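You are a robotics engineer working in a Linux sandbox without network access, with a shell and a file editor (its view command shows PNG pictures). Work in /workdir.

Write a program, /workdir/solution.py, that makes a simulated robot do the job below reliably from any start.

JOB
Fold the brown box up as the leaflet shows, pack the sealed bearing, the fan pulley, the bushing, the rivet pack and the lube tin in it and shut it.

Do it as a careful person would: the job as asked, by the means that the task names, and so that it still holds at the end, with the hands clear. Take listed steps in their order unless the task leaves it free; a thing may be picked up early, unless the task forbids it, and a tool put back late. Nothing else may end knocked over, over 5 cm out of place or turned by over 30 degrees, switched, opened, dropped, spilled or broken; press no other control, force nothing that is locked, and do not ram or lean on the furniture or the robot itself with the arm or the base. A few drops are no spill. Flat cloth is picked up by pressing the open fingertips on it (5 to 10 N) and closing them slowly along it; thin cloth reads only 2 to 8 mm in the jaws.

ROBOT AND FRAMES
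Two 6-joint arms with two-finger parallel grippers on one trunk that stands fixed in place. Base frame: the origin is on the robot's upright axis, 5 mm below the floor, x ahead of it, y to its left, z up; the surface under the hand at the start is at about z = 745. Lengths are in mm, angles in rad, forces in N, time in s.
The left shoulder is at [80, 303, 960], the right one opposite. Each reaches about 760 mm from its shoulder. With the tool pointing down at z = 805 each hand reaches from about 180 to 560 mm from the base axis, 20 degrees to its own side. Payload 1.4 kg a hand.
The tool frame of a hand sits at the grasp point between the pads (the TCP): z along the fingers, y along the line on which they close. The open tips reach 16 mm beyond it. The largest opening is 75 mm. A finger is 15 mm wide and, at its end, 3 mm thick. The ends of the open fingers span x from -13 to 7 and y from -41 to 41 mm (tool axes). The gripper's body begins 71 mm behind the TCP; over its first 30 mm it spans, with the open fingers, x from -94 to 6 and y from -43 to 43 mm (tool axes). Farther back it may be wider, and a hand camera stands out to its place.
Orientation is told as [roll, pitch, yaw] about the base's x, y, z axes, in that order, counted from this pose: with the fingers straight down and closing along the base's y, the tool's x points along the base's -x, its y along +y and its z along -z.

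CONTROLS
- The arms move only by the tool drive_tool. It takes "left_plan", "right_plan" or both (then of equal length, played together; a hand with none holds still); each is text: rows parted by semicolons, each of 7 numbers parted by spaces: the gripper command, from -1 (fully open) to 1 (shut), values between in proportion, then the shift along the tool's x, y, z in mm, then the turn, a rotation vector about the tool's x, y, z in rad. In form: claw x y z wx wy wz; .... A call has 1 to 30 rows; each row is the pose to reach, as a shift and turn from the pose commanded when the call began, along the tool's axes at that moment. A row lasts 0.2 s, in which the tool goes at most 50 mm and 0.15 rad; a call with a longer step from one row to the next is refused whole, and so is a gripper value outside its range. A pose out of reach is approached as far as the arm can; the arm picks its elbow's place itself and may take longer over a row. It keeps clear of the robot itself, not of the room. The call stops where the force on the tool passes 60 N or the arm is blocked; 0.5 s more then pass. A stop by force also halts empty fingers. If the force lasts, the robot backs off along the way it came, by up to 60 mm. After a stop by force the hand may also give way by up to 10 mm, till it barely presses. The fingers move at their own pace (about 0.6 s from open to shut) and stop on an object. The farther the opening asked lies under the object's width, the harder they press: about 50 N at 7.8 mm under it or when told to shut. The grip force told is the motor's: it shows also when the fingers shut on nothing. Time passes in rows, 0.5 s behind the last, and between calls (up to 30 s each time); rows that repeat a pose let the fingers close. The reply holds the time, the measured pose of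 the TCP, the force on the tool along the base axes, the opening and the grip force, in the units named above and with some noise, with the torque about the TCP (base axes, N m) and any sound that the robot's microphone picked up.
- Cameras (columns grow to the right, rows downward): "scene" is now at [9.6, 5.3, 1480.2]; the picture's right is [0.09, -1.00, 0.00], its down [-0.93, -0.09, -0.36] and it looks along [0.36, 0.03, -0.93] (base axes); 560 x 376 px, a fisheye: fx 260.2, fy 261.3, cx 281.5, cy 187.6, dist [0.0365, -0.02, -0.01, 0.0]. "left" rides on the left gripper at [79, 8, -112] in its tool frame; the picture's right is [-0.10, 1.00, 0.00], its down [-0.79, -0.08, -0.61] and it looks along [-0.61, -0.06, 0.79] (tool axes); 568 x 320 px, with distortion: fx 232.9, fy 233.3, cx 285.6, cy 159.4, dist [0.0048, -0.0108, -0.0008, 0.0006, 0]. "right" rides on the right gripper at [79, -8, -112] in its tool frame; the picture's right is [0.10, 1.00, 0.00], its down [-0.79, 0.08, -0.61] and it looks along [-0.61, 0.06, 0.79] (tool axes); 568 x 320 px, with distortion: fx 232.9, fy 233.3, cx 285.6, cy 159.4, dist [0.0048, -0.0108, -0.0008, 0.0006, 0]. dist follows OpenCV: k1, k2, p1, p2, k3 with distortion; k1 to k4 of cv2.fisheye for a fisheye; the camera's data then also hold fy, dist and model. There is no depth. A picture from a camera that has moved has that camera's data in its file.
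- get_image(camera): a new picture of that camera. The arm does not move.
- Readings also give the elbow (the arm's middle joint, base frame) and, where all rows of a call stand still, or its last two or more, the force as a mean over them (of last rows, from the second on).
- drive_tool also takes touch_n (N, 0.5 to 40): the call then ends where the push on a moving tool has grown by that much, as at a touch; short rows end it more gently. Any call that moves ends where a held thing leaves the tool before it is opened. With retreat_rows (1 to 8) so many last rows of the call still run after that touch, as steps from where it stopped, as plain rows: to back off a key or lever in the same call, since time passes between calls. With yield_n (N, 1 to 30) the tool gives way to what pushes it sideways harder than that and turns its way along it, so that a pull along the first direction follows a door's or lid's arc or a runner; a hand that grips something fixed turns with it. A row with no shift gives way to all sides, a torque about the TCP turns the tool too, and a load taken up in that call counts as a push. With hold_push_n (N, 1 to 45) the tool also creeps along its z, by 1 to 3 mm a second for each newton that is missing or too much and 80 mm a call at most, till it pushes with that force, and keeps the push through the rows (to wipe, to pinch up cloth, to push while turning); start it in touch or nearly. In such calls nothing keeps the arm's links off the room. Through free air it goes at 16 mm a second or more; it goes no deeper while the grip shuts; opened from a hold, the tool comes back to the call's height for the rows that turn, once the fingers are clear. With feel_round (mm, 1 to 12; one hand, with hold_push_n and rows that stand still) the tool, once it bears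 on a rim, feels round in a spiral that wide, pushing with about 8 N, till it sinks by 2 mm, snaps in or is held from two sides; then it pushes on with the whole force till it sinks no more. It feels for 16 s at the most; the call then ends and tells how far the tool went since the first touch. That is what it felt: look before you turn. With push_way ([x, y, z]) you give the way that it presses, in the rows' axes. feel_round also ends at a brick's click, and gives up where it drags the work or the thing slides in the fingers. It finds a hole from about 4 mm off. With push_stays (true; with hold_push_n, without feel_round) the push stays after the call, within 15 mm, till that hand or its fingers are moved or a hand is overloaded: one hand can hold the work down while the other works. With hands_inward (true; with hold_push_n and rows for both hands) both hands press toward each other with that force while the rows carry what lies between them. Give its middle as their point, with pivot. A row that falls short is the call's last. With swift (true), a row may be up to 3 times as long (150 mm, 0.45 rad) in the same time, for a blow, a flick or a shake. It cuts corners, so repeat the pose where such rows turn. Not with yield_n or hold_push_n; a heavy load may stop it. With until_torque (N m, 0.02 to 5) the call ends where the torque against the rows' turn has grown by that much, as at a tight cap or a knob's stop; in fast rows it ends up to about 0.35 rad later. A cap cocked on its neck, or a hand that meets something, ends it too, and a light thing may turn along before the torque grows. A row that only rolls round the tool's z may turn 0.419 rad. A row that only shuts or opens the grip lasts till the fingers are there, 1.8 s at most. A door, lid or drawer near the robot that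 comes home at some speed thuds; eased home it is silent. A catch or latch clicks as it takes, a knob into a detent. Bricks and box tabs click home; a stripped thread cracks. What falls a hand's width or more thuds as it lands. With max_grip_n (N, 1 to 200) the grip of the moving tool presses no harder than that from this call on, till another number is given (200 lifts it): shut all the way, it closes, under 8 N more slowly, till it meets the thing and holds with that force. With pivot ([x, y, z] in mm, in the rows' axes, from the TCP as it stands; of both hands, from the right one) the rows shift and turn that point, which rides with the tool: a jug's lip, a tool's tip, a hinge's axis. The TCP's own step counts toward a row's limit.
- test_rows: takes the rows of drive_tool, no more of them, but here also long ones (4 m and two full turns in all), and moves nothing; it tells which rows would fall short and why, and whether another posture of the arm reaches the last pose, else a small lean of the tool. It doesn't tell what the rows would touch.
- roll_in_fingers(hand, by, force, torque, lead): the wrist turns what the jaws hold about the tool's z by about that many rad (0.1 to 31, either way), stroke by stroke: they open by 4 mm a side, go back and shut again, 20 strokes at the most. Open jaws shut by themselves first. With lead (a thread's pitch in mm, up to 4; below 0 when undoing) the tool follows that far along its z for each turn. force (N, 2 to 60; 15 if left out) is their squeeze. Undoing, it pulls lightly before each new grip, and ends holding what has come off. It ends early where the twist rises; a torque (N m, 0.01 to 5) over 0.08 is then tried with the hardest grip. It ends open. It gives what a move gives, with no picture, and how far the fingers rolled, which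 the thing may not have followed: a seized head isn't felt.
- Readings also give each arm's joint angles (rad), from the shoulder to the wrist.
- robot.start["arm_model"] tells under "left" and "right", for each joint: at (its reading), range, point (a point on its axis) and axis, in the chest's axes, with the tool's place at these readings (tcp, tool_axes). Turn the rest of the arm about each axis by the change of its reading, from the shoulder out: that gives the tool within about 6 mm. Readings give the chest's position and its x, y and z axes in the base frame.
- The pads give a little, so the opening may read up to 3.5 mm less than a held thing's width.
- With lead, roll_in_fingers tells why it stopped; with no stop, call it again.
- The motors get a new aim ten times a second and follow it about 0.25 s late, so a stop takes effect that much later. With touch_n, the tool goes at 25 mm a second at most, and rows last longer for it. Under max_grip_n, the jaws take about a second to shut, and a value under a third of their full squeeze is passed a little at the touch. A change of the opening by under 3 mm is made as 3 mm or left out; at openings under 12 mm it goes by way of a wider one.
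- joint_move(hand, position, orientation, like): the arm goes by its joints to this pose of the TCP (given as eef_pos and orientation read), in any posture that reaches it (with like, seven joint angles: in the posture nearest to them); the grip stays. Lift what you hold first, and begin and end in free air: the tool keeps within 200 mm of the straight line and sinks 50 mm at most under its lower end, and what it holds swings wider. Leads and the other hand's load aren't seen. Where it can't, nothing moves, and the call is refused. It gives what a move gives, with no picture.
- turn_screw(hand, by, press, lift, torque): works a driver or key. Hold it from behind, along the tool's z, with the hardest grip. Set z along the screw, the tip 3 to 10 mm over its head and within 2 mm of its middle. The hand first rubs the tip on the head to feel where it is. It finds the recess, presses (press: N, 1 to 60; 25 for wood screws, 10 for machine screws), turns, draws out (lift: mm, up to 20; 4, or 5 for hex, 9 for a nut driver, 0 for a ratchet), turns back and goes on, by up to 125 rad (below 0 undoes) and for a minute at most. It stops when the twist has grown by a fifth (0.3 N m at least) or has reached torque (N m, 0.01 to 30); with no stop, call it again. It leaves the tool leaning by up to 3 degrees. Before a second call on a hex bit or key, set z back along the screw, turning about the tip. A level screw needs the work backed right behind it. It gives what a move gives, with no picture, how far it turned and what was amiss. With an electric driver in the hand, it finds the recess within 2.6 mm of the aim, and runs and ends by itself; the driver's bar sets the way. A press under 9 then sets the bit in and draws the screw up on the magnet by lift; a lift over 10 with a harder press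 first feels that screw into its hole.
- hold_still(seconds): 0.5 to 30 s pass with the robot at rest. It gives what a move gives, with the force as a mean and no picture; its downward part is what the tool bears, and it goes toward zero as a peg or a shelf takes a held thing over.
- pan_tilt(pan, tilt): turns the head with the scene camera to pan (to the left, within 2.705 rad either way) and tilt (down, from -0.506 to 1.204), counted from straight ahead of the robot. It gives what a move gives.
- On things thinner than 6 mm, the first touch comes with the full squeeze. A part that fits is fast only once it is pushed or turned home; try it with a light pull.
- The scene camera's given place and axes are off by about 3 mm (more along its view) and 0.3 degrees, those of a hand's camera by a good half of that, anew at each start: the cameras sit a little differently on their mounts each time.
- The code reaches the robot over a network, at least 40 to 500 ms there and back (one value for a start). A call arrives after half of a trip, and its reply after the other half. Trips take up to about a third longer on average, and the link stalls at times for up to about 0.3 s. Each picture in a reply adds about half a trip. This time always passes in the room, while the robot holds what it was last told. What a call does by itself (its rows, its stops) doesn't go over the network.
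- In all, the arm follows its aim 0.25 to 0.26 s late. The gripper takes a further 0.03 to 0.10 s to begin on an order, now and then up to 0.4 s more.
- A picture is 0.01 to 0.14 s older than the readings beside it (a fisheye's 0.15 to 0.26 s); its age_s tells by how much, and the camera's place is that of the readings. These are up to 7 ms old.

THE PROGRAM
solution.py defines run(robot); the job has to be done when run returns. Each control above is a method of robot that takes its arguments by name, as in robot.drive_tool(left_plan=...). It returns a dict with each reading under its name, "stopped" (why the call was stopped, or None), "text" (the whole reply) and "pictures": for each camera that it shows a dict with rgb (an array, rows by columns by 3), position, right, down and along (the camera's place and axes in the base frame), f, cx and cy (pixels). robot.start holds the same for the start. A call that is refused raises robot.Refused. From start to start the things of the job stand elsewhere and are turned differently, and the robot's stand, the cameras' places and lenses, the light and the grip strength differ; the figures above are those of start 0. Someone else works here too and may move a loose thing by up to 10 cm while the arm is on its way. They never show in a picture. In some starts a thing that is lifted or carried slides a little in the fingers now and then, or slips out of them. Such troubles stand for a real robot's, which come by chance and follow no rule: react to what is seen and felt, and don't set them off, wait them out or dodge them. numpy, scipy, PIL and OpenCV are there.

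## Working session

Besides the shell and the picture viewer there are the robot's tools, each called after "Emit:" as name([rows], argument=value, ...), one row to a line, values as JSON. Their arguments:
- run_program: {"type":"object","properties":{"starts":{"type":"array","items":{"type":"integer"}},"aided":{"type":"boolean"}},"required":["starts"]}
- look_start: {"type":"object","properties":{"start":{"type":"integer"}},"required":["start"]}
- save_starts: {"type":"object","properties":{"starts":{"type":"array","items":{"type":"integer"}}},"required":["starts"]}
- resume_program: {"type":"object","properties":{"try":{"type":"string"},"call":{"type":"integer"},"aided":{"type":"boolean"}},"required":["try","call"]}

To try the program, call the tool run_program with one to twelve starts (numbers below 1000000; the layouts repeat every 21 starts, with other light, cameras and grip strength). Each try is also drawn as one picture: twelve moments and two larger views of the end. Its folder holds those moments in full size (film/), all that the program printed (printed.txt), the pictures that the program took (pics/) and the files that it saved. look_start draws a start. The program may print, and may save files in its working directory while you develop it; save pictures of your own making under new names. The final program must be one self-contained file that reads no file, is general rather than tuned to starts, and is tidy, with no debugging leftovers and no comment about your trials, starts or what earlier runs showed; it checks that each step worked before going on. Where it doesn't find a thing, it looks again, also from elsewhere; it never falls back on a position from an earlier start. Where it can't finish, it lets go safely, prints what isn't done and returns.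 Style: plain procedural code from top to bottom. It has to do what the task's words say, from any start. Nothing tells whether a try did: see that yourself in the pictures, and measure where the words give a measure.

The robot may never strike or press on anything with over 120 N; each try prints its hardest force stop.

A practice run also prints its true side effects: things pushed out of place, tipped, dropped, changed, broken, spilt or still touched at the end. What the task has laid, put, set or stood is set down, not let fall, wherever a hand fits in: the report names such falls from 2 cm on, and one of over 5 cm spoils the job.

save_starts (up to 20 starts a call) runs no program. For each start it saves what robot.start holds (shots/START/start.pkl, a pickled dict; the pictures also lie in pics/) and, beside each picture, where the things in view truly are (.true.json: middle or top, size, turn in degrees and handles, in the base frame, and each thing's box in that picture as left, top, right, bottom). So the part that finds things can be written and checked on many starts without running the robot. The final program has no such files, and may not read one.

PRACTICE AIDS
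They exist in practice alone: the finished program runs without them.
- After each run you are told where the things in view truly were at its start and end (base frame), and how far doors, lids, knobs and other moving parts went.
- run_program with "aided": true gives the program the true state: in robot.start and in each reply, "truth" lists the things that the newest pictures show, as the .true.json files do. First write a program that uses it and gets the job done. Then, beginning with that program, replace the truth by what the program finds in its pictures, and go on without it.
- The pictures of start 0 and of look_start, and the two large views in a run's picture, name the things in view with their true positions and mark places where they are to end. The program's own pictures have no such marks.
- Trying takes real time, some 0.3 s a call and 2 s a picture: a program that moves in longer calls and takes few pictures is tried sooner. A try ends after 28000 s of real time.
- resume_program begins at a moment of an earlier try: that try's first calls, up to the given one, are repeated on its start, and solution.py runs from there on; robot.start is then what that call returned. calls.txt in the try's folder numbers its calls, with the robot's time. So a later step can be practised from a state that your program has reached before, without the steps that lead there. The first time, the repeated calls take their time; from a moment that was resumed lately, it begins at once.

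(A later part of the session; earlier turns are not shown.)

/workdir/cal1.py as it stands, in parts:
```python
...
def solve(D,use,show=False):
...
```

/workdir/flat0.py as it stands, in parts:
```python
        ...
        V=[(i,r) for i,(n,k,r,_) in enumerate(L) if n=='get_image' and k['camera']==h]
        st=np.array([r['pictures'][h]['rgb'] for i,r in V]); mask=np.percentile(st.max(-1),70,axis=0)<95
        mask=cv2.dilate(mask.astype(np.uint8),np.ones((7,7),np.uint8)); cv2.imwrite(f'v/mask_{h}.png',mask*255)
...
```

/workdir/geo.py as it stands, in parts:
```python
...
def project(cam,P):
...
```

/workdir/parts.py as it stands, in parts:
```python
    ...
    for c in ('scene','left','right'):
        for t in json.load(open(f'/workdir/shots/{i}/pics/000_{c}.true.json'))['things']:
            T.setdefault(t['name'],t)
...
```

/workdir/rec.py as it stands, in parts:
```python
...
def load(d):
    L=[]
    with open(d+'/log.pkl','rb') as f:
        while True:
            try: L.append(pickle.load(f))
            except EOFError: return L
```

```bash
cd /workdir; mkdir -p src; cat > src/a_base.py <<'E'
"""Fold the spares box, pack the five parts into it and shut it.

Lengths are in mm, forces in N. The box frame has its origin in the middle of the floor panel,
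y toward the lid and z up.
"""
from types import SimpleNamespace

import cv2
import numpy as np
from scipy.spatial.transform import Rotation

EX, EY, EZ = np.eye(3)
TOOL_DOWN = np.diag([-1.0, 1.0, -1.0])
DEG = np.pi / 180

world = SimpleNamespace()


class Failed(Exception):
    """A step could not be completed."""


# ---------------------------------------------------------------- geometry

def vec(*values):
    return np.array(values, float)


def unit(v):
    return v / np.maximum(np.linalg.norm(v, axis=-1, keepdims=True), 1e-9)


def cross(a, b):
    return a[..., [1, 2, 0]] * b[..., [2, 0, 1]] - a[..., [2, 0, 1]] * b[..., [1, 2, 0]]


def rot(vector):
    return cv2.Rodrigues(np.asarray(vector, float))[0]


def rotvec(R):
    return Rotation.from_matrix(R).as_rotvec()


def wrap(angle):
    return (angle + np.pi) % (2 * np.pi) - np.pi
E
cat > src/b_arm.py <<'E'


# ---------------------------------------------------------------- arm model

JOINTS = [0, 1, 3, 4, 5, 6]
LINK_MASS = vec(0.1, 1.4, 1.0, 0.45, 0.35, 0.9)
STIFFNESS = vec(80, 80, 80, 10, 10, 10)                 # N m per rad of command lead
FRICTION = vec(7, 5, 9, 19, 19, 12) * 1e-3              # lead that sets an unloaded joint moving
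LOAD_FRICTION = vec(0, 2.4, 2.2, 2, 10, 0) * 1e-3       # more lead per N m of load
LASH_TORQUE = vec(0.3, 0.3, 0.3, 0.1, 0.1, 0.1)

# An arm's calibration: joint zeros, flex, backlash, shoulder shift and tilt, camera mount.
ZERO, FLEX, LASH, SHIFT, TILT, MOUNT = (slice(0, 6), slice(6, 12), slice(12, 18), slice(18, 21),
                                        slice(21, 23), slice(23, 29))
CAL_MEAN = np.r_[np.zeros(6), -1e-3 * vec(1, 1, 1, 5, 5, 5), np.full(6, -1e-3), np.zeros(11)]
CAL_SPREAD = np.r_[vec(20, 20, 20, 45, 45, 45) * 1e-3, vec(0.5, 0.5, 0.6, 3, 3, 3) * 1e-3,
                   np.full(6, 1e-3), 12, 10, 8, 0.015, 0.015, 1.6, 1.6, 2.0, np.full(3, 0.003)]


def make_arm(start, hand, first_index):
    model = start["arm_model"][hand]
    chest = np.array(start["chest position"])
    arm = SimpleNamespace(
        hand=hand, side=1 if hand == "left" else -1,
        cal=slice(first_index, first_index + len(CAL_MEAN)),
        q0=np.array(model["at"])[JOINTS], limits=np.array(model["range"])[JOINTS],
        points=np.array(model["point"])[JOINTS] + chest, axes=unit(np.array(model["axis"])[JOINTS]),
        p0=np.array(model["tcp"]) + chest,
        R0=Rotation.from_matrix(np.array(model["tool_axes"]).T).as_matrix(),
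        extra=np.zeros((2, 6)), gap=75.0, force=np.zeros(3), way=np.zeros(6))
    read_arm(arm, start)
    arm.command = arm.q.copy()
    return arm


def chain(arm, q):
    """Nominal tool pose, joint points and joint axes."""
    R, t = np.eye(3), np.zeros(3)
    points, axes = np.empty((6, 3)), np.empty((6, 3))
    for j in range(6):
        points[j], axes[j] = R @ arm.points[j] + t, R @ arm.axes[j]
        R = R @ rot(arm.axes[j] * (q[j] - arm.q0[j]))
        t = points[j] - R @ arm.points[j]
    return R @ arm.p0 + t, R @ arm.R0, points, axes


def solve_joints(arm, p, R, q, limits, rounds=40):
    """Nominal inverse kinematics; returns the joints and what is left of the error."""
    for _ in range(rounds):
        p1, R1, points, axes = chain(arm, q)
        error = np.r_[p - p1, 150 * cv2.Rodrigues(R @ R1.T)[0].ravel()]
        if np.abs(error).max() < 0.02:
            break
        jac = np.vstack([cross(axes, p1 - points).T, 150 * axes.T])
        step = np.linalg.solve(jac.T @ jac + 25 * np.eye(6), jac.T @ error)
        q = np.clip(q + step * min(1, 0.4 / np.abs(step).max()), limits[:, 0], limits[:, 1])
    return q, np.linalg.norm(error)


def joint_loads(arm, q, force=np.zeros(3)):
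    """Motor torques that bear the arm's weight, and those that exert a force at the fingertips."""
    p, R, points, axes = chain(arm, q)
    centres = np.array([points[1], (points[1] + points[2]) / 2, (points[2] + points[3]) / 2,
                        points[4], points[5], points[5] + R @ vec(12, 0, 45)])
    outer_mass = np.cumsum(LINK_MASS[::-1])[::-1]
    lever = np.cumsum((centres * LINK_MASS[:, None])[::-1], 0)[::-1] - points * outer_mass[:, None]
    weight = 9.81e-3 * cross(axes, lever)[:, 2]
    return weight, 1e-3 * cross(axes, p + 14 * R[:, 2] - points) @ force


def joint_error(cal, torque):
    """True minus read joint angles."""
    return cal[ZERO] + cal[FLEX] * torque + cal[LASH] * np.tanh(torque / LASH_TORQUE)


def calibrated_pose(arm, cal, q, torque):
    p, R = chain(arm, q + joint_error(cal, torque))[:2]
    tilt = rot(np.r_[cal[TILT], 0])
    return tilt @ (p - arm.points[0]) + arm.points[0] + cal[SHIFT], tilt @ R


def motor_torque(arm):
    return joint_loads(arm, arm.q)[0] + STIFFNESS * (arm.command - arm.q)


def tool_pose(arm):
    """Where the tool truly is."""
    return calibrated_pose(arm, world.x[arm.cal], arm.q, motor_torque(arm))


def true_joints_for(arm, p, R, guess, margin=0.0):
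    cal = world.x[arm.cal]
    back = rot(-np.r_[cal[TILT], 0])
    limits = arm.limits + cal[ZERO][:, None] + [margin + 0.04, -margin - 0.04]
    return solve_joints(arm, back @ (p - cal[SHIFT] - arm.points[0]) + arm.points[0], back @ R,
                        guess, limits)


def read_arm(arm, reply):
    arm.read_p = np.array(reply[arm.hand + "_eef_pos"])
    arm.read_R = Rotation.from_euler("xyz", reply[arm.hand + "_orientation"]).as_matrix() @ TOOL_DOWN
    arm.q = solve_joints(arm, arm.read_p, arm.read_R,
                         np.array(reply[arm.hand + "_joint angles"])[JOINTS],
                         arm.limits + [-0.2, 0.2], 2)[0]
    arm.read_gap = reply[arm.hand + "_finger_gap"]
    arm.read_force = np.array(reply[arm.hand + "_contact_force"])


# ---------------------------------------------------------------- motion

def call(name, **arguments):
    reply = getattr(world.robot, name)(**arguments)
    if "left_eef_pos" in reply:
        for arm in world.arms:
            read_arm(arm, reply)
    return reply


def friction_lead(arm, weight, way):
    """How far the command has to run ahead for each joint to move the given way."""
    learnt = np.where(way > 0, arm.extra[0], arm.extra[1])
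    return way * (FRICTION + LOAD_FRICTION * np.abs(weight)) + np.abs(way) * learnt \
        + (1 - np.abs(way)) * arm.extra.mean(0)


def plan_commands(arm, path):
    """Joint commands, friction and sag allowed for, for a path of (position, axes, gap, force)."""
    cal = world.x[arm.cal]
    at = arm.q + joint_error(cal, motor_torque(arm))
    q, way, commands = at, arm.way.copy(), []
    run = np.zeros(6)
    for p, R, gap, force in path:
        q, miss = true_joints_for(arm, p, R, q)
        if miss > 12:
            raise Failed("a pose is out of the %s arm's reach" % arm.hand)
        weight, push = joint_loads(arm, q, force)
        moving = np.abs(q - at) > 0.0015
        run = np.where(moving, np.where(np.sign(q - at) == way, run, 0) + np.abs(q - at), run)
        way = np.where(moving, np.sign(q - at), way)
        at = np.where(moving, q, at)
        lead = friction_lead(arm, weight + push, way) + push / STIFFNESS
        read = q - joint_error(cal, weight + STIFFNESS * lead)
        commands.append(np.r_[np.clip(read + lead, *(arm.limits + [0.004, -0.004]).T), gap])
    return SimpleNamespace(commands=np.array(commands), way=way, run=run, read=read)


def send_rows(arms, commands, **options):
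    """Play joint commands (rows by arms by 7) in one call; False if the robot cut it short."""
    plans = {}
    for k, arm in enumerate(arms):
        p0, R0 = chain(arm, arm.command)[:2]
        rows = []
        for command in commands[:, k]:
            p, R = chain(arm, command[:6])[:2]
            rows.append(" ".join("%.5f" % v for v in
                                 (1 - command[6] / 37.5, *(R0.T @ (p - p0)), *rotvec(R0.T @ R))))
        plans[arm.hand + "_plan"] = ";".join(rows)
    reply = call("drive_tool", **plans, **options)
    complete = not reply["stopped"] and not any("out of reach" in key for key in reply)
    for k, arm in enumerate(arms):
        arm.command, arm.gap = commands[-1, k, :6], commands[-1, k, 6]
    if not complete:
        print("CUT", reply["stopped"], [reply[key] for key in reply if "out of reach" in key])  # DEV
        for arm in arms:
            arm.command = arm.q.copy()
    world.last = reply
    return complete


def play(paths, hold=1, free=False, **options):
    """Follow one path per arm, a point every 0.2 s. Free moves also teach the joint friction."""
    arms = [arm for arm, _ in paths]
    count = max(len(path) for _, path in paths)
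    plans = [plan_commands(arm, path + path[-1:] * (count - len(path))) for arm, path in paths]
    previous = np.array([np.r_[arm.command, arm.gap] for arm in arms])
    rows = []
    for row in np.stack([plan.commands for plan in plans], 1):
        size = 0
        for k, arm in enumerate(arms):
            (p0, R0), (p1, R1) = chain(arm, previous[k, :6])[:2], chain(arm, row[k, :6])[:2]
            size = max(size, np.linalg.norm(p1 - p0) / 45, np.linalg.norm(rotvec(R0.T @ R1)) / 0.135,
                       np.abs(row[k, :6] - previous[k, :6]).max() / 0.2)
        parts = int(size) + 1
        rows += [previous + (row - previous) * (i + 1) / parts for i in range(parts)]
        previous = row
    rows = np.array(rows + rows[-1:] * hold)
    for part in np.array_split(rows, (len(rows) + 29) // 30):
        if not send_rows(arms, part, **options):
            return False
    for (arm, path), plan in zip(paths, plans):
        arm.way, arm.force = plan.way, path[-1][3]
        if free:
            change = 0.5 * np.clip(plan.read - arm.q, -0.03, 0.03) * (plan.run > 0.02)
            arm.extra += [change * (plan.way > 0), change * (plan.way < 0)]
    return True


def line(start, end, gap, force=np.zeros(3), step=30.0):
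    """Path points from one pose (left out) to another."""
    (p0, R0), (p1, R1) = start[:2], end[:2]
    turn = rotvec(R1 @ R0.T)
    count = int(max(np.linalg.norm(p1 - p0) / step, np.linalg.norm(turn) / min(0.12, step / 80))) + 1
    return [(p0 + (p1 - p0) * t, rot(turn * t) @ R0, gap, force)
            for t in np.arange(1, count + 1) / count]


def through(arm, poses, gap=None, force=np.zeros(3), step=30.0):
    path = [tool_pose(arm)]
    for pose in poses:
        path += line(path[-1], pose, arm.gap if gap is None else gap, force, step)
    return path[1:]


def move(arm, *poses, gap=None, step=30.0, within=None):
    """Go through free air by way of the poses; with `within`, correct the last one to that error."""
    play([(arm, through(arm, poses, gap, step=step))], hold=2, free=True)
    for _ in range(3 if within else 0):
        if np.linalg.norm(tool_pose(arm)[0] - poses[-1][0]) < within:
            break
        p, R = poses[-1]
        play([(arm, through(arm, [(p + 8 * EZ, R), (p, R)], step=8))], hold=2, free=True)


def swing(arm, p, R, gap=None):
    """Go to a pose along a straight line in joint space, which keeps the wrist inside its range."""
    cal = world.x[arm.cal]
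    q0 = arm.q + cal[ZERO]
    q1, miss = true_joints_for(arm, p, R, first_guess(arm, p))
    if miss > 12:
        raise Failed("a pose is out of the %s arm's reach" % arm.hand)
    count = int(np.abs(q1 - q0).max() / 0.1) + 1
    play([(arm, [(*calibrated_pose(arm, cal, q0 + (q1 - q0) * t - cal[ZERO], np.zeros(6)),
                  arm.gap if gap is None else gap, np.zeros(3))
                 for t in np.arange(1, count + 1) / count])], hold=2, free=True)


def first_guess(arm, p):
    reach = p - arm.points[0]
    return vec(arm.axes[0, 2] * np.arctan2(reach[1], reach[0]), 0.6, 1.5, 0.9, 1.57, 0)
E
cat > dev.py <<'E'
import glob,os
D=os.path.dirname(os.path.abspath(__file__))
for f in sorted(glob.glob(D+'/src/*.py')): exec(compile(open(f).read(),f,'exec'))
np.set_printoptions(suppress=True,precision=1,linewidth=200)
SH={'left side':'Ls','right side':'Rs','left front ear':'Lfe','right front ear':'Rfe','left back ear':'Lbe','right back ear':'Rbe','front wall':'F','wall top':'T','inner wall':'I','back wall':'B','lid':'Lid','lid flap':'Fl','left lid wing':'Lw','right lid wing':'Rw'}
def tr(r):
    o={}
    for t in r.get('truth',[]):
        if 'now' in t and t['name'][10:] in SH: o[SH[t['name'][10:]]]=t['now']
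        if t['name']=='brown box': o['box']=(*t['centre'],t['yaw'],t['tilt'])
    return o
def trs(r): return ' '.join(f'{k}={v}' for k,v in sorted(tr(r).items()) if v!=0)
E
cat > exp.py <<'E'
from dev import *
def setup18(rb):
    world.robot=rb; world.arms=[make_arm(rb.start,'left',0),make_arm(rb.start,'right',29)]
    world.x=np.r_[np.r_[1.7,-17,5.3,49.3,9.2,-21.8, -1,-1.4,-.3,-8.9,-9,-5, -1.4,0,0,0,0,-1.5]*1e-3,11.8,-.4,-6.7,-4.3e-3,-11.6e-3,np.zeros(6),
                  np.r_[19.8,-3.8,6.8,28.9,42.7,-48.4, -1,-1,-2.2,-3.8,-5.8,-3,-2.4,0,0,-.5,-.5,0]*1e-3,11.3,5,-2,-4e-3,-20.5e-3,np.zeros(6)]
    for a in world.arms:
        p=vec(250,a.side*450,970); call('joint_move',hand=a.hand,position=list(p),orientation=[0,0,0])
        a.command=solve_joints(a,p,TOOL_DOWN,a.q,a.limits)[0]
    call('pan_tilt',pan=-.1,tilt=1.05); print(tr(call('get_image',camera='scene')))
C=vec(380,-100,742); RB=rot([0,0,5*DEG])
B=lambda *p:C+RB@vec(*p)
def show(a,tag=''):
    p,R=tool_pose(a); q=a.q; _,R_,P,A=chain(a,q)
    tq=cross(A,a.read_p-P)@a.read_force*1e-3+A@np.array(world.last[a.hand+'_wrist_torque'])
    print(tag,'tip',RB.T@(p+16*R[:,2]-C),'F',a.read_force,'lead',np.round((a.command-a.q)*1e3).astype(int),'tq',np.round(tq,2).tolist(),trs(world.last))
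def run(rb):
    setup18(rb); L,Rr=world.arms
    RL=rot([0,0,-60*DEG])@rot([0,-35*DEG,0])@TOOL_DOWN
    tip=lambda p,R:(p-16*R[:,2],R)
    swing(L,*tip(B(30,60,100),RL),gap=0)
    move(L,tip(B(30,60,40),RL)); show(L)
    move(L,tip(B(30,60,10),RL),step=8); show(L)
    for z,f in ((5,0),(1.5,0),(1.5,4),(1.5,8),(1.5,12),(1.5,18)):
        play([(L,through(L,[tip(B(30,60,z),RL)],force=-f*EZ,step=3))],hold=3); show(L,f'press {z} {f}')
    R=RB@rot([0,0,90*DEG])@TOOL_DOWN
    swing(Rr,*tip(B(-165,-30,100),R),gap=0)
    move(Rr,tip(B(-165,-30,40),R)); show(Rr)
    move(Rr,tip(B(-165,-30,10),R),step=8); show(Rr)
    for z,f in ((2,0),(-1.5,0),(-1.5,3),(-1.5,6)):
        play([(Rr,through(Rr,[tip(B(-165,-30,z),R)],force=-f*EZ,step=3))],hold=3); show(Rr,f'press {z} {f}')
    call('get_image',camera='right')
    for x,f in ((-158,0),(-153,0),(-153,3),(-153,6)):
        play([(Rr,through(Rr,[tip(B(x,-30,-1.5),R)],force=RB@vec(f,0,-2),step=3))],hold=2); show(Rr,f'slide {x} {f}')
    for th in (4,8,12,16,22,30,40,50,60,70,80,90):
        u=vec(-np.cos(th*DEG),0,np.sin(th*DEG))
        play([(Rr,through(Rr,[tip(B(*(vec(-101.5-3.5*np.cos(th*DEG),-30,-1.5)+48*u)),R)],force=-6*RB@u,step=2))],hold=1); show(Rr,f'arc {th}')
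        if th in(12,30,60,90): print(trs(call('get_image',camera='right'))); call('get_image',camera='left')
    move(Rr,tip(B(-115,-30,80),R)); show(Rr)
    print(trs(call('get_image',camera='scene')))
    for t in (1,5,20): print(trs(call('hold_still',seconds=t)))
E
```

```text
(no output)
```

Emit:
run_program(starts=[18], aided=true)

```text
start 18: the program ran to its end; ended at 109 s after 50 calls; force stops 0; side effects: spares box is still touched; picture: runs/007_start18/film.png
truly, at the start (base frame, mm): brown box middle [380.0, -100.0, 742.0], turned 5.0 degrees; sealed bearing middle [631.0, -260.0, 748.0], turned 115.0 degrees; brown box inside top [380.0, -98.0, 743.0], turned 5.0 degrees; fan pulley middle [410.0, -363.0, 751.0], turned 34.0 degrees; bushing middle [295.0, -346.0, 749.0], turned -121.0 degrees; rivet pack middle [462.0, 314.0, 750.0], turned -128.0 degrees; lube tin middle [443.0, 445.0, 750.0], turned -180.0 degrees; brown box wall top middle [393.0, -243.0, 742.0], turned to -0.0 degrees (shut 90.0, open 0.0); brown box inner wall middle [395.0, -270.0, 742.0], turned to 0.0 degrees (shut 90.0, open 0.0); brown box lid middle [361.0, 125.0, 742.0], turned to 0.0 degrees (shut 90.0, open 0.0); brown box front wall middle [390.0, -216.0, 742.0], turned to -0.0 degrees (shut 90.0, open 0.0); brown box back wall middle [371.0, 15.0, 742.0], turned to -0.0 degrees (shut 90.0, open 0.0); brown box left lid wing middle [246.0, 119.0, 742.0], turned to 0.0 degrees (shut 90.0, open 0.0); brown box left front ear middle [265.0, -228.0, 742.0], turned to -0.0 degrees (shut 90.0, open 0.0); brown box left back ear middle [246.0, 4.0, 742.0], turned to 0.0 degrees (shut 90.0, open 0.0); brown box lid flap middle [352.0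, 231.0, 742.0], turned to 0.0 degrees (shut 90.0, open 0.0)
truly, at the end (base frame, mm): brown box middle [392.0, -99.0, 742.0], turned 7.0 degrees; sealed bearing middle [631.0, -260.0, 748.0], turned 115.0 degrees; brown box inside top [391.0, -97.0, 743.0], turned 7.0 degrees; fan pulley middle [410.0, -363.0, 751.0], turned 34.0 degrees; bushing middle [295.0, -346.0, 749.0], turned -121.0 degrees; rivet pack middle [462.0, 314.0, 750.0], turned -128.0 degrees; brown box back wall middle [377.0, 16.0, 742.0], turned to 0.0 degrees (shut 90.0, open 0.0); brown box left side middle [267.0, -114.0, 742.0], turned to 1.1 degrees (shut 90.0, open 0.0); brown box right back ear middle [502.0, 31.0, 742.0], turned to 0.0 degrees (shut 90.0, open 0.0); brown box right side middle [516.0, -83.0, 742.0], turned to 0.0 degrees (shut 90.0, open 0.0); brown box left front ear middle [282.0, -231.0, 742.0], turned to 0.0 degrees (shut 90.0, open 0.0); brown box left back ear middle [253.0, 0.0, 742.0], turned to 0.0 degrees (shut 90.0, open 0.0); brown box lid middle [363.0, 126.0, 742.0], turned to -0.0 degrees (shut 90.0, open 0.0); brown box front wall middle [406.0, -214.0, 742.0], turned to -0.0 degrees (shut 90.0, open 0.0); brown box right lid wing middle [478.0, 143.0, 742.0], turned to 0.0 degrees (shut 90.0, open 0.0); brown box wall top middle [409.0, -241.0, 742.0], turned to -0.0 degrees (shut 90.0, open 0.0)
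truly, parts that move: brown box wall top turns from 90 (shut) to 0 (open) degrees: -0 at the start, -0 to -0 on the way, -0 at the end; brown box inner wall turns from 90 (shut) to 0 (open) degrees: 0 at the start, 0 to 0 on the way, 0 at the end; brown box lid turns from 90 (shut) to 0 (open) degrees: 0 at the start, 0 to 0 on the way, -0 at the end; brown box front wall turns from 90 (shut) to 0 (open) degrees: -0 at the start, -0 to -0 on the way, -0 at the end; brown box back wall turns from 90 (shut) to 0 (open) degrees: -0 at the start, -0 to -0 on the way, 0 at the end; brown box left lid wing turns from 90 (shut) to 0 (open) degrees: 0 at the start, 0 to 0 on the way, 0 at the end; brown box left front ear turns from 90 (shut) to 0 (open) degrees: -0 at the start, -0 to -0 on the way, 0 at the end; brown box left back ear turns from 90 (shut) to 0 (open) degrees: 0 at the start, 0 to 0 on the way, 0 at the end
02.0, 742.0, 5.0, 0)
arc 4 tip [-147.9  -22.9   -2. ] F [-3.1  2.9 -0.4] lead [-23 -45  -8 -46  51 -36] tq [0.98, 0.17, 0.07, 0.07, -0.73, 0.18] box=(384.0, -102.0, 742.0, 5.0, 0)
arc 8 tip [-146.3  -23.9   -2. ] F [-0.6  1.2 -1. ] lead [-15 -51 -14 -25  53 -29] tq [0.25, 0.14, -0.08, -0.12, -0.3, 0.09] Ls=0.1 box=(385.0, -102.0, 742.0, 5.0, 0)
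arc 12 tip [-141.6  -28.5   -0.2] F [-4.1 -0.5 -3.6] lead [-13 -55 -52  -9  75  -7] tq [0.67, 1.38, 1.81, 0.67, -0.66, 0.14] Ls=2.3 box=(391.0, -99.0, 742.0, 7.0, 0)
Ls=2.3 box=(391.0, -99.0, 742.0, 7.0, 0)
arc 16 tip [-125.5  -12.6    9.7] F [-0.2  0.2 -1.6] lead [  2 -43 -21   6  23 -10] tq [0.05, 0.43, 0.29, 0.05, -0.11, 0.04] Ls=1.1 box=(392.0, -99.0, 742.0, 7.0, 0)
arc 22 tip [-121.6   -7.9   11. ] F [ 1.6  2.2 -1.8] lead [ -4 -46   1  50  19 -17] tq [0.08, -0.13, -0.96, -0.71, -0.13, -0.02] Ls=1.1 box=(392.0, -99.0, 742.0, 7.0, 0)
arc 30 tip [-119.2  -11.8   16.3] F [-0.8  0.4 -2.6] lead [ -9 -43 -32  49  12   2] tq [0.26, 0.64, 0.5, 0.03, -0.19, 0.01] Ls=1.1 box=(392.0, -99.0, 742.0, 7.0, 0)
Ls=1.1 box=(392.0, -99.0, 742.0, 7.0, 0)
arc 40 tip [-117.2  -14.8   21.5] F [-0.1  0.8 -2. ] lead [ -8 -43 -30  49   5  -8] tq [0.19, 0.38, 0.1, -0.14, -0.13, -0.0] Ls=1.1 box=(392.0, -99.0, 742.0, 7.0, 0)
arc 50 tip [-116.   -20.2   24.8] F [-0.3  0.6 -2.7] lead [ -7 -42 -35  50  -5 -16] tq [0.14, 0.55, 0.28, -0.14, -0.1, 0.04] Ls=1.1 box=(392.0, -99.0, 742.0, 7.0, 0)
arc 60 tip [-114.1  -21.9   28.7] F [-0.2  0.  -1.8] lead [ -5 -36 -34  50  -2 -14] tq [-0.01, 0.43, 0.33, -0.02, -0.03, 0.06] Ls=1.1 box=(392.0, -99.0, 742.0, 7.0, 0)
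Ls=1.1 box=(392.0, -99.0, 742.0, 7.0, 0)
arc 70 tip [-111.2  -22.8   33.8] F [-0.6 -0.7 -1. ] lead [ -5 -23 -31  46  -1 -11] tq [-0.05, 0.35, 0.51, 0.17, 0.09, 0.03] Ls=1.1 box=(392.0, -99.0, 742.0, 7.0, 0)
arc 80 tip [-107.1  -25.2   38. ] F [-2.9 -2.3 -0.4] lead [ -9  -9 -32  49  22 -18] tq [0.01, 0.66, 1.56, 0.85, -0.09, 0.14] Ls=1.1 box=(392.0, -99.0, 742.0, 7.0, 0)
arc 90 tip [-109.   -34.6   29.5] F [-2.8 -1.9  0.3] lead [ -4  -2 -31  48  14 -13] tq [0.03, 0.48, 1.33, 0.79, -0.1, 0.15] Ls=1.1 box=(392.0, -99.0, 742.0, 7.0, 0)
Ls=1.1 box=(392.0, -99.0, 742.0, 7.0, 0)
 tip [-116.2  -29.6   73.1] F [ 0.9 -0.8 -1.8] lead [ 10 -33 -30  46  30   7] tq [-0.3, 0.37, 0.26, -0.11, 0.16, -0.05] Ls=1.1 box=(392.0, -99.0, 742.0, 7.0, 0)
Ls=1.1 box=(392.0, -99.0, 742.0, 7.0, 0)
Ls=1.1 box=(392.0, -99.0, 742.0, 7.0, 0)
Ls=1.1 box=(392.0, -99.0, 742.0, 7.0, 0)
Ls=1.1 box=(392.0, -99.0, 742.0, 7.0, 0)
```

```bash
cd /workdir; head -20 runs/007_start18/printed.txt | cut -c1-170 | tail -19; cat > mont.py <<'E'
import sys,cv2,glob,numpy as np
d=sys.argv[1]
if not d.startswith('runs'): d=sorted(glob.glob(f'runs/{d}*'))[-1]
sel=sys.argv[2:]; fs=sorted(glob.glob(d+'/pics/*.png'),key=lambda f:int(f.split('/')[-1].split('_')[0]))
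if sel and ':' in sel[0]:
    a=[int(v) if v else None for v in sel[0].split(':')]
    fs=[f for f in fs if len(sel)<2 or sel[1] in f.split('/')[-1]][slice(*a)]
elif sel: fs=[f for f in fs if str(int(f.split('/')[-1].split('_')[0])) in sel]
ims=[]
for f in fs:
    im=cv2.imread(f)
    im=cv2.resize(im[70:250,120:440],(568,320),interpolation=cv2.INTER_CUBIC) if 'scene' in f else im[::-1,::-1].copy()
    cv2.putText(im,f.split('/')[-1][:-4],(4,16),0,.5,(0,255,255),1); ims.append(im)
n=3 if len(ims)>4 else 2
while len(ims)%n: ims.append(ims[0]*0)
cv2.imwrite('v/a.png',np.vstack([np.hstack(ims[i:i+n]) for i in range(0,len(ims),n)]))
E
python3 mont.py 007 4:10
```

```text
 tip [27.6 63.2 34.8] F [-0.4 -1.   1.4] lead [ -5  17  17 -31 -17  11] tq [0.41, -0.64, -0.51, -0.17, -0.1, 0.06] box=(380.0, -100.0, 742.0, 5.0, 0)
 tip [28.6 60.7  9.9] F [0.5 0.6 0.8] lead [  5  24  12 -27  22  10] tq [-0.31, -0.27, -0.13, 0.01, 0.05, -0.04] box=(380.0, -100.0, 742.0, 5.0, 0)
press 5 0 tip [30.1 60.   5.5] F [-2.4  1.9  1.3] lead [  5  26 -20 -21  20 -11] tq [0.2, 0.05, 0.89, 0.58, -0.14, 0.07] box=(381.0, -101.0, 742.0, 5.0, 0)
press 1.5 0 tip [32.3 57.2  5.4] F [-2.2  2.2  2.4] lead [  5  29 -16 -15  20 -10] tq [0.01, -0.44, 0.6, 0.47, -0.09, 0.07] box=(384.0, -103.0, 742.0, 5.0, 0)
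press 1.5 4 tip [32.5 56.   6.3] F [-1.4  1.9  5.4] lead [ 4 47  6 69 27 13] tq [-0.09, -2.13, -0.74, -0.19, -0.12, -0.04] box=(384.0, -103.0, 742.0, 5.0, 0)
press 1.5 8 tip [33.2 56.5  6.3] F [-0.3 -0.2  8.4] lead [ -6  65  45 110  35  13] tq [0.19, -3.88, -2.43, -0.95, -0.25, 0.03] box=(383.0, -103.0, 742.0, 5.0, 0)
press 1.5 12 tip [32.4 56.3  6.2] F [-0.5  0.  13.7] lead [ -7  83  56 151  44  12] tq [0.19, -6.26, -3.84, -1.47, -0.35, 0.03] box=(383.0, -103.0, 742.0, 5.0, 0)
press 1.5 18 tip [30.7 56.4  5.4] F [-0.2 -1.  17. ] lead [ -9 112  66 220  57   9] tq [0.46, -7.9, -5.08, -2.0, -0.48, -0.0] box=(383.0, -102.0, 742.0, 5.0, 0)
CUT None ["row 15 (row 15: the arm would meet the robot's body; short by 6.0 mm and 0.035 rad)"]
 tip [-166.2  -28.    37.6] F [ 0.4 -0.1  1.9] lead [ 0 23  4  6  3 -2] tq [-0.11, -0.36, -0.32, 0.05, 0.16, 0.01] box=(383.0, -102.0, 742.0, 5.0, 0)
CUT None ["row 2 (row 2: the arm would meet the robot's body; short by 6.0 mm and 0.0 rad)"]
 tip [-165.7  -28.4   28.8] F [ 0.4 -0.1  1.8] lead [0 0 0 0 0 0] tq [-0.08, -0.36, -0.3, 0.03, 0.12, -0.02] box=(383.0, -102.0, 742.0, 5.0, 0)
CUT None ["row 1 (row 1: the arm would meet the robot's body; short by 11.0 mm and 0.035 rad)"]
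press 2 0 tip [-165.1  -27.7   28.9] F [-0.5  0.2  1.4] lead [0 0 0 0 0 0] tq [0.12, -0.2, -0.09, 0.12, -0.03, 0.01] box=(383.0, -102.0, 742.0, 5.0, 0)
CUT None ["row 1 (row 1: the arm would meet the robot's body; short by 11.0 mm and 0.035 rad)"]
press -1.5 0 tip [-165.1  -27.7   28.9] F [0.3 0.4 2. ] lead [0 0 0 0 0 0] tq [0.04, -0.4, -0.42, 0.01, 0.05, -0.04] box=(383.0, -102.0, 742.0, 5.0, 0)
CUT None ["row 1 (row 1: the arm would meet the robot's body; short by 14.0 mm and 0.035 rad)"]
press -1.5 3 tip [-165.1  -27.7   28.9] F [ 0.2 -0.4  2.2] lead [0 0 0 0 0 0] tq [-0.07, -0.32, -0.15, 0.18, 0.15, -0.02] box=(383.0, -102.0, 742.0, 5.0, 0)
CUT None ["row 1 (row 1: the arm would meet the robot's body; short by 17.0 mm and 0.035 rad)"]
```

View /workdir/v/a.png

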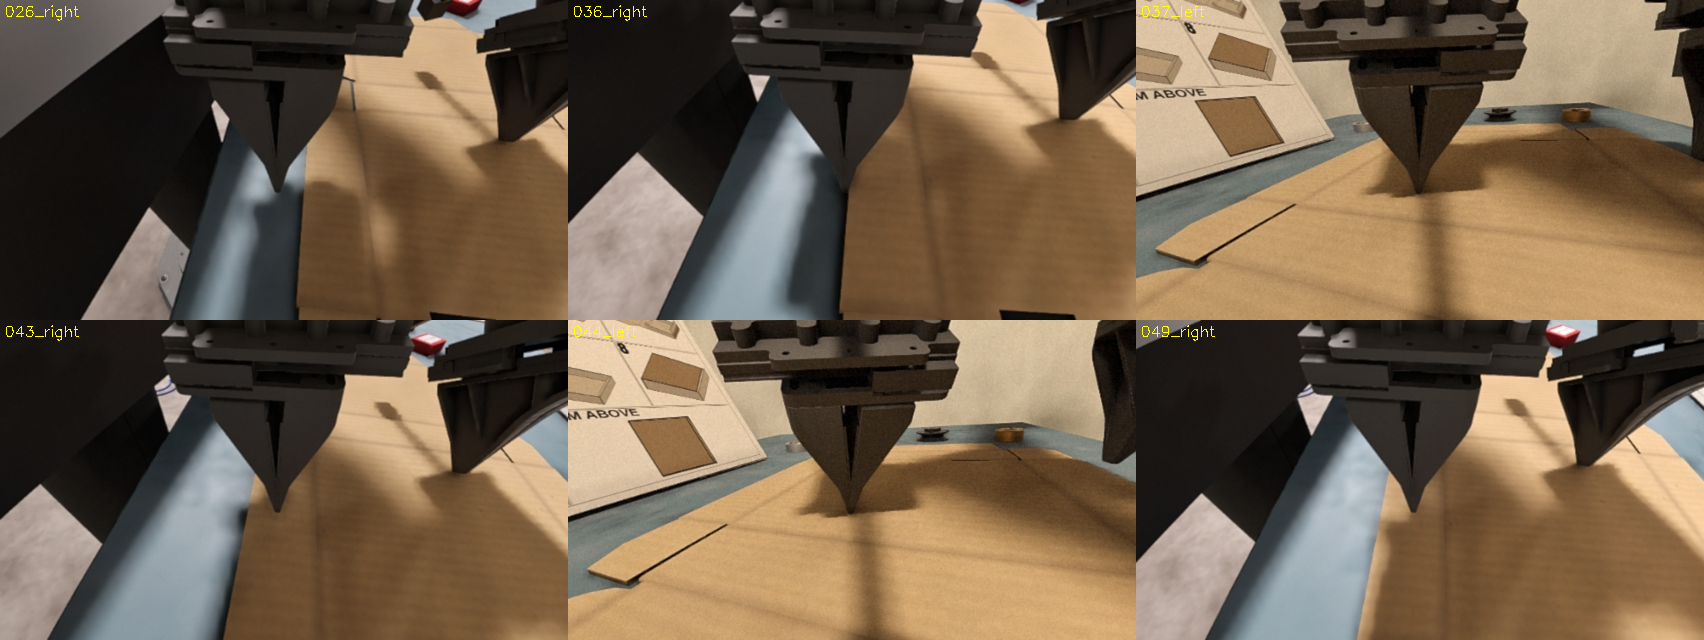

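```bash
cd /workdir; python3 - <<'E'
import pickle,json
from geo import *
ims=[]
for i in range(21):
    s=pickle.load(open(f'shots/{i}/start.pkl','rb')); cam=s['pictures']['scene']
    T={}
    for c in ('scene','left','right'):
        for t in json.load(open(f'shots/{i}/pics/000_{c}.true.json'))['things']: T.setdefault(t['name'],t)
    z=T['brown box']['centre'][2]; k=3.2
    X,Y=np.meshgrid(np.arange(900,100,-k),np.arange(720,-720,-k),indexing='ij')
    uv=project(cam,np.stack([X,Y,0*X+z],-1)).astype(np.float32)
    im=cv2.remap(cam['rgb'][...,::-1].copy(),uv[...,0],uv[...,1],cv2.INTER_CUBIC)
    px=lambda x,y:(int((720-y)/k),int((900-x)/k))
    for n,t in T.items():
        if not n.startswith('brown'): cv2.circle(im,px(*t['centre'][:2]),9,(0,255,255),1)
    cv2.rectangle(im,px(290,352),px(590,-195),(0,255,0),1)
    cv2.putText(im,str(i),(4,22),0,.8,(0,0,255),2); ims.append(im)
ims+=[ims[0]*0]*3
cv2.imwrite('v/a.png',np.vstack([np.hstack(ims[i:i+4]) for i in range(0,24,4)]))
E
```

```text
(no output)
```

View /workdir/v/a.png

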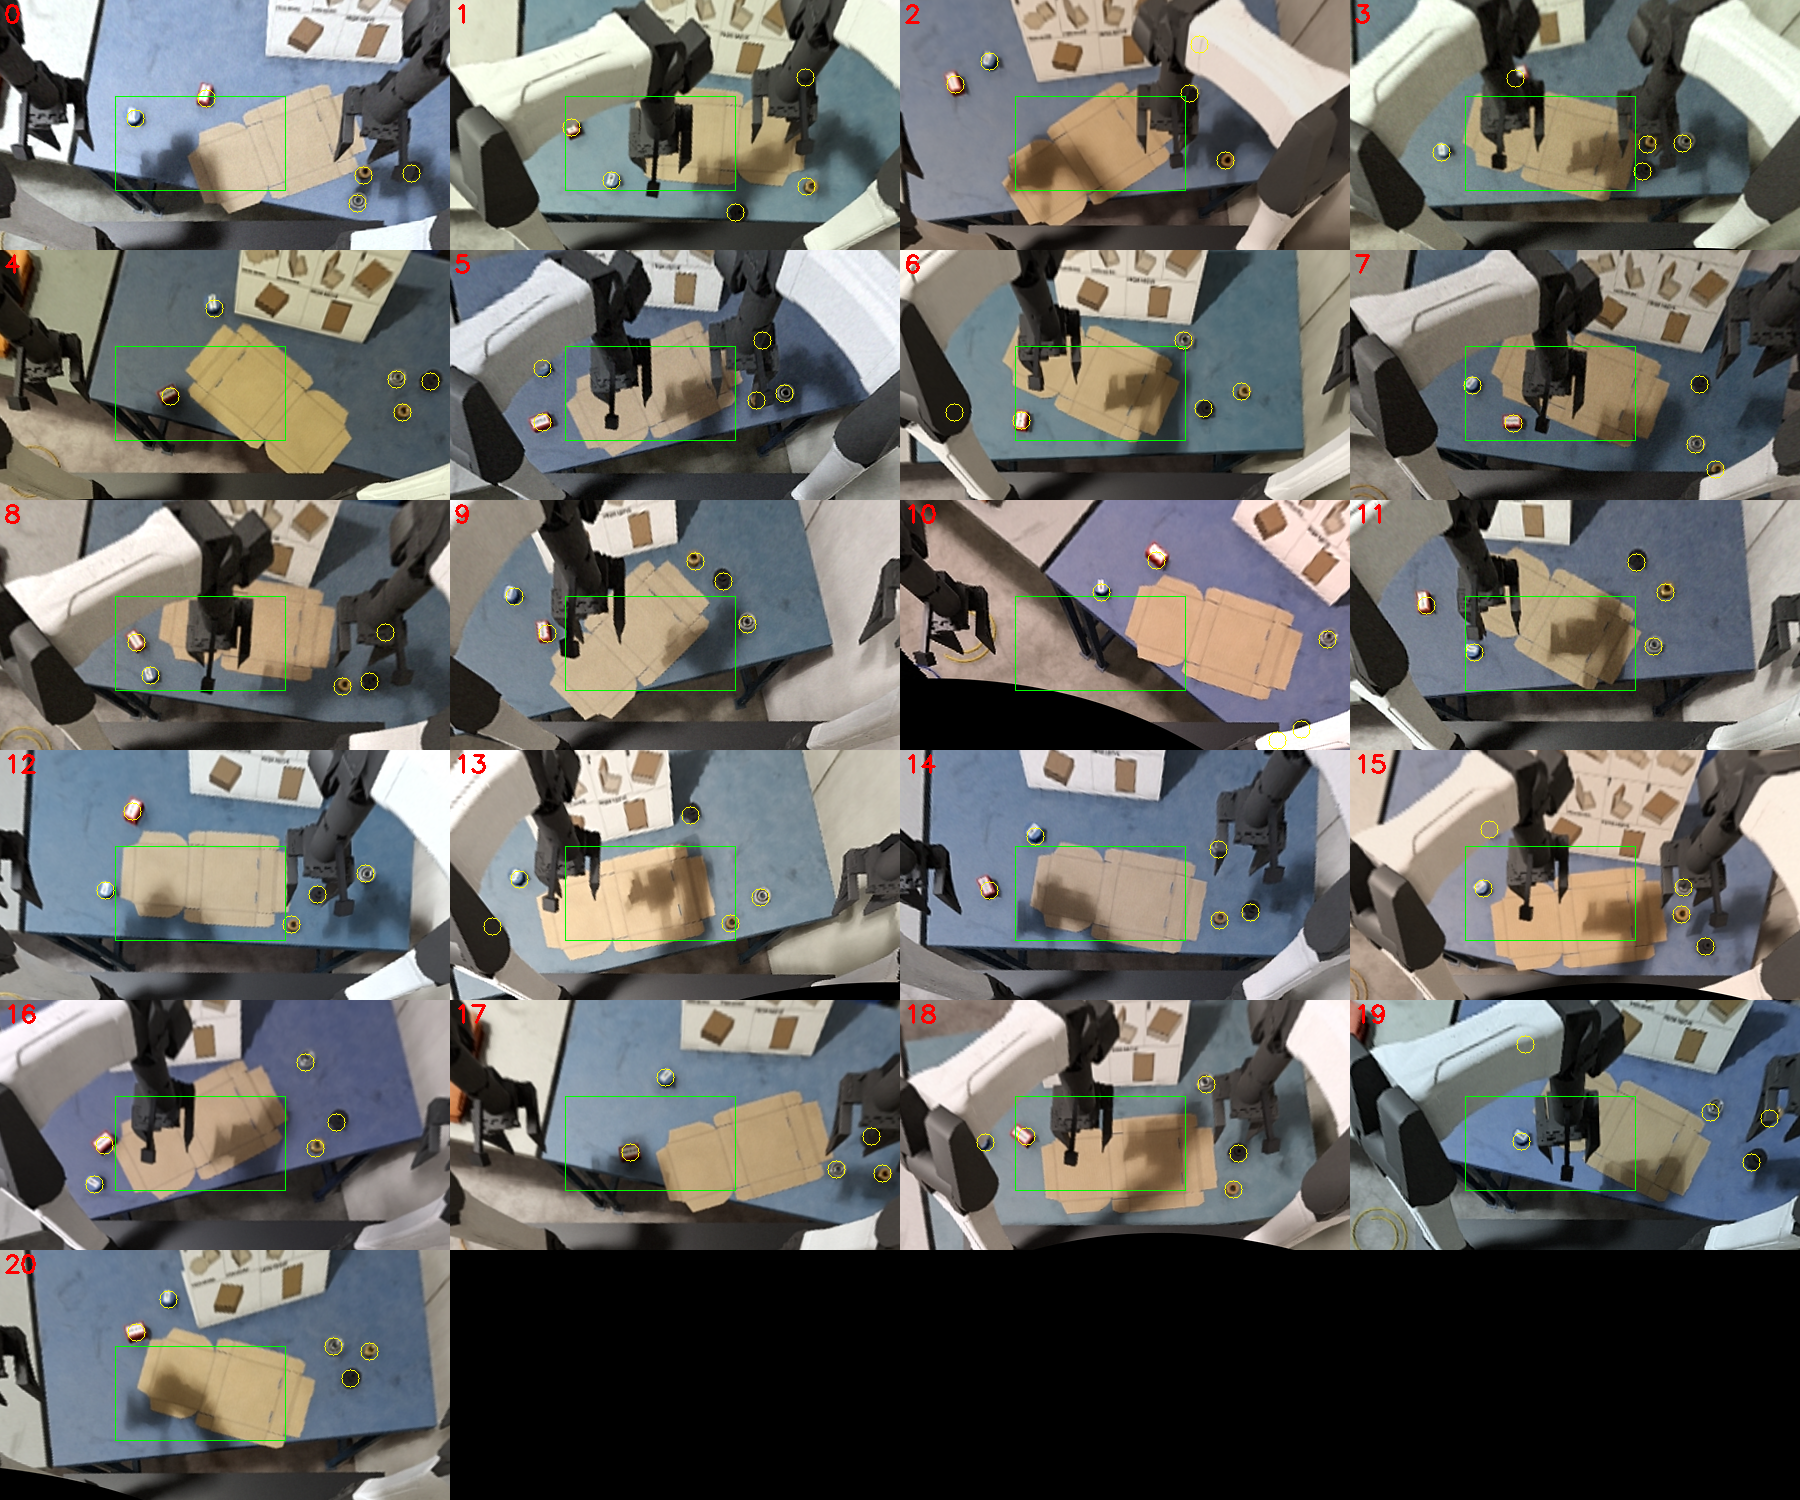

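```bash
cd /workdir
python3 - <<'E'
s=open('exp.py').read()
s=s[:s.index('def run(rb)')]+'''
tip=lambda p,R:(p-16*R[:,2],R)
ori=lambda yaw,pitch,roll=0:rot([0,0,yaw*DEG])@rot([roll*DEG,0,0])@rot([0,-pitch*DEG,0])@TOOL_DOWN
def upd():
    global C,RB
    b=tr(call('get_image',camera='scene'))['box']; C=vec(*b[:3]); RB=rot([0,0,b[3]*DEG]); print(b)
def run(rb):
    setup18(rb); L,Rr=world.arms
    swing(L,vec(330,90,1000),ori(-60,40),gap=0)
    for g,R in ((0,ori(0,0)),(75,ori(0,0)),(75,ori(90,0)),(0,ori(90,0))):
        swing(Rr,vec(330,-140,870),R,gap=g); rb.note={'L':tool_pose(L),'R':tool_pose(Rr),'Lr':(L.read_p,L.read_R)}; call('get_image',camera='left')
    swing(Rr,vec(300,-400,950),ori(0,0)); upd()
    RL=ori(-50,35)
    swing(L,*tip(B(0,60,100),RL),gap=75)
    move(L,tip(B(0,60,12),RL),step=15)
    play([(L,through(L,[tip(B(0,60,5),RL)],step=3))])
    play([(L,through(L,[tip(B(0,60,5),RL)],force=-6*EZ,step=3))]); show(L,'press')
    play([(L,through(L,[tip(B(50,60,5),RL)],force=-6*EZ+2*EX,step=5))]); show(L,'drag')
    move(L,tip(B(50,60,50),RL),step=15); upd()
    RL=ori(-70,40)
    move(L,tip(B(0,40,50),RL),tip(B(0,40,12),RL),step=15)
    play([(L,through(L,[tip(B(0,40,5),RL)],step=3))])
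    play([(L,through(L,[tip(B(0,40,5),RL)],force=-8*EZ,step=3)+through(L,[tip(B(0,40,5),RL)],force=-20*EZ,step=3))]); show(L,'press'); upd()
    R=RB@ori(90,35); y=0
    swing(Rr,*tip(B(-165,y,100),R),gap=0)
    move(Rr,tip(B(-165,y,10),R),step=15)
    for z,f in ((2,0),(0,3)):
        play([(Rr,through(Rr,[tip(B(-165,y,z),R)],force=-f*EZ,step=3))],hold=3); show(Rr,f'press {z} {f}')
    for x,f in ((-158,0),(-153,0),(-153,3),(-153,6)):
        play([(Rr,through(Rr,[tip(B(x,y,0),R)],force=RB@vec(f,0,-2),step=3))],hold=2); show(Rr,f'slide {x} {f}')
    for th in (4,8,12,16,22,30,45,60,75,90):
        u=vec(-np.cos(th*DEG),0,np.sin(th*DEG))
        play([(Rr,through(Rr,[tip(B(*(vec(-101.5-3.5*np.cos(th*DEG),y,0)+48*u)),R)],force=-6*RB@u,step=2))],hold=1); show(Rr,f'arc {th}')
        if th in(12,30,60,90): call('get_image',camera='right')
    move(Rr,tip(B(-115,y,80),R)); show(Rr)
    print(trs(call('get_image',camera='scene')))
    for t in (1,5,20): print(trs(call('hold_still',seconds=t)))
'''
s=s.replace(",'lead',np.round((a.command-a.q)*1e3).astype(int),'tq',np.round(tq,2).tolist()","").replace("print(tr(call('get_image',camera='scene')))","call('get_image',camera='scene')")
open('exp.py','w').write(s)
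E
```

```text
(no output)
```

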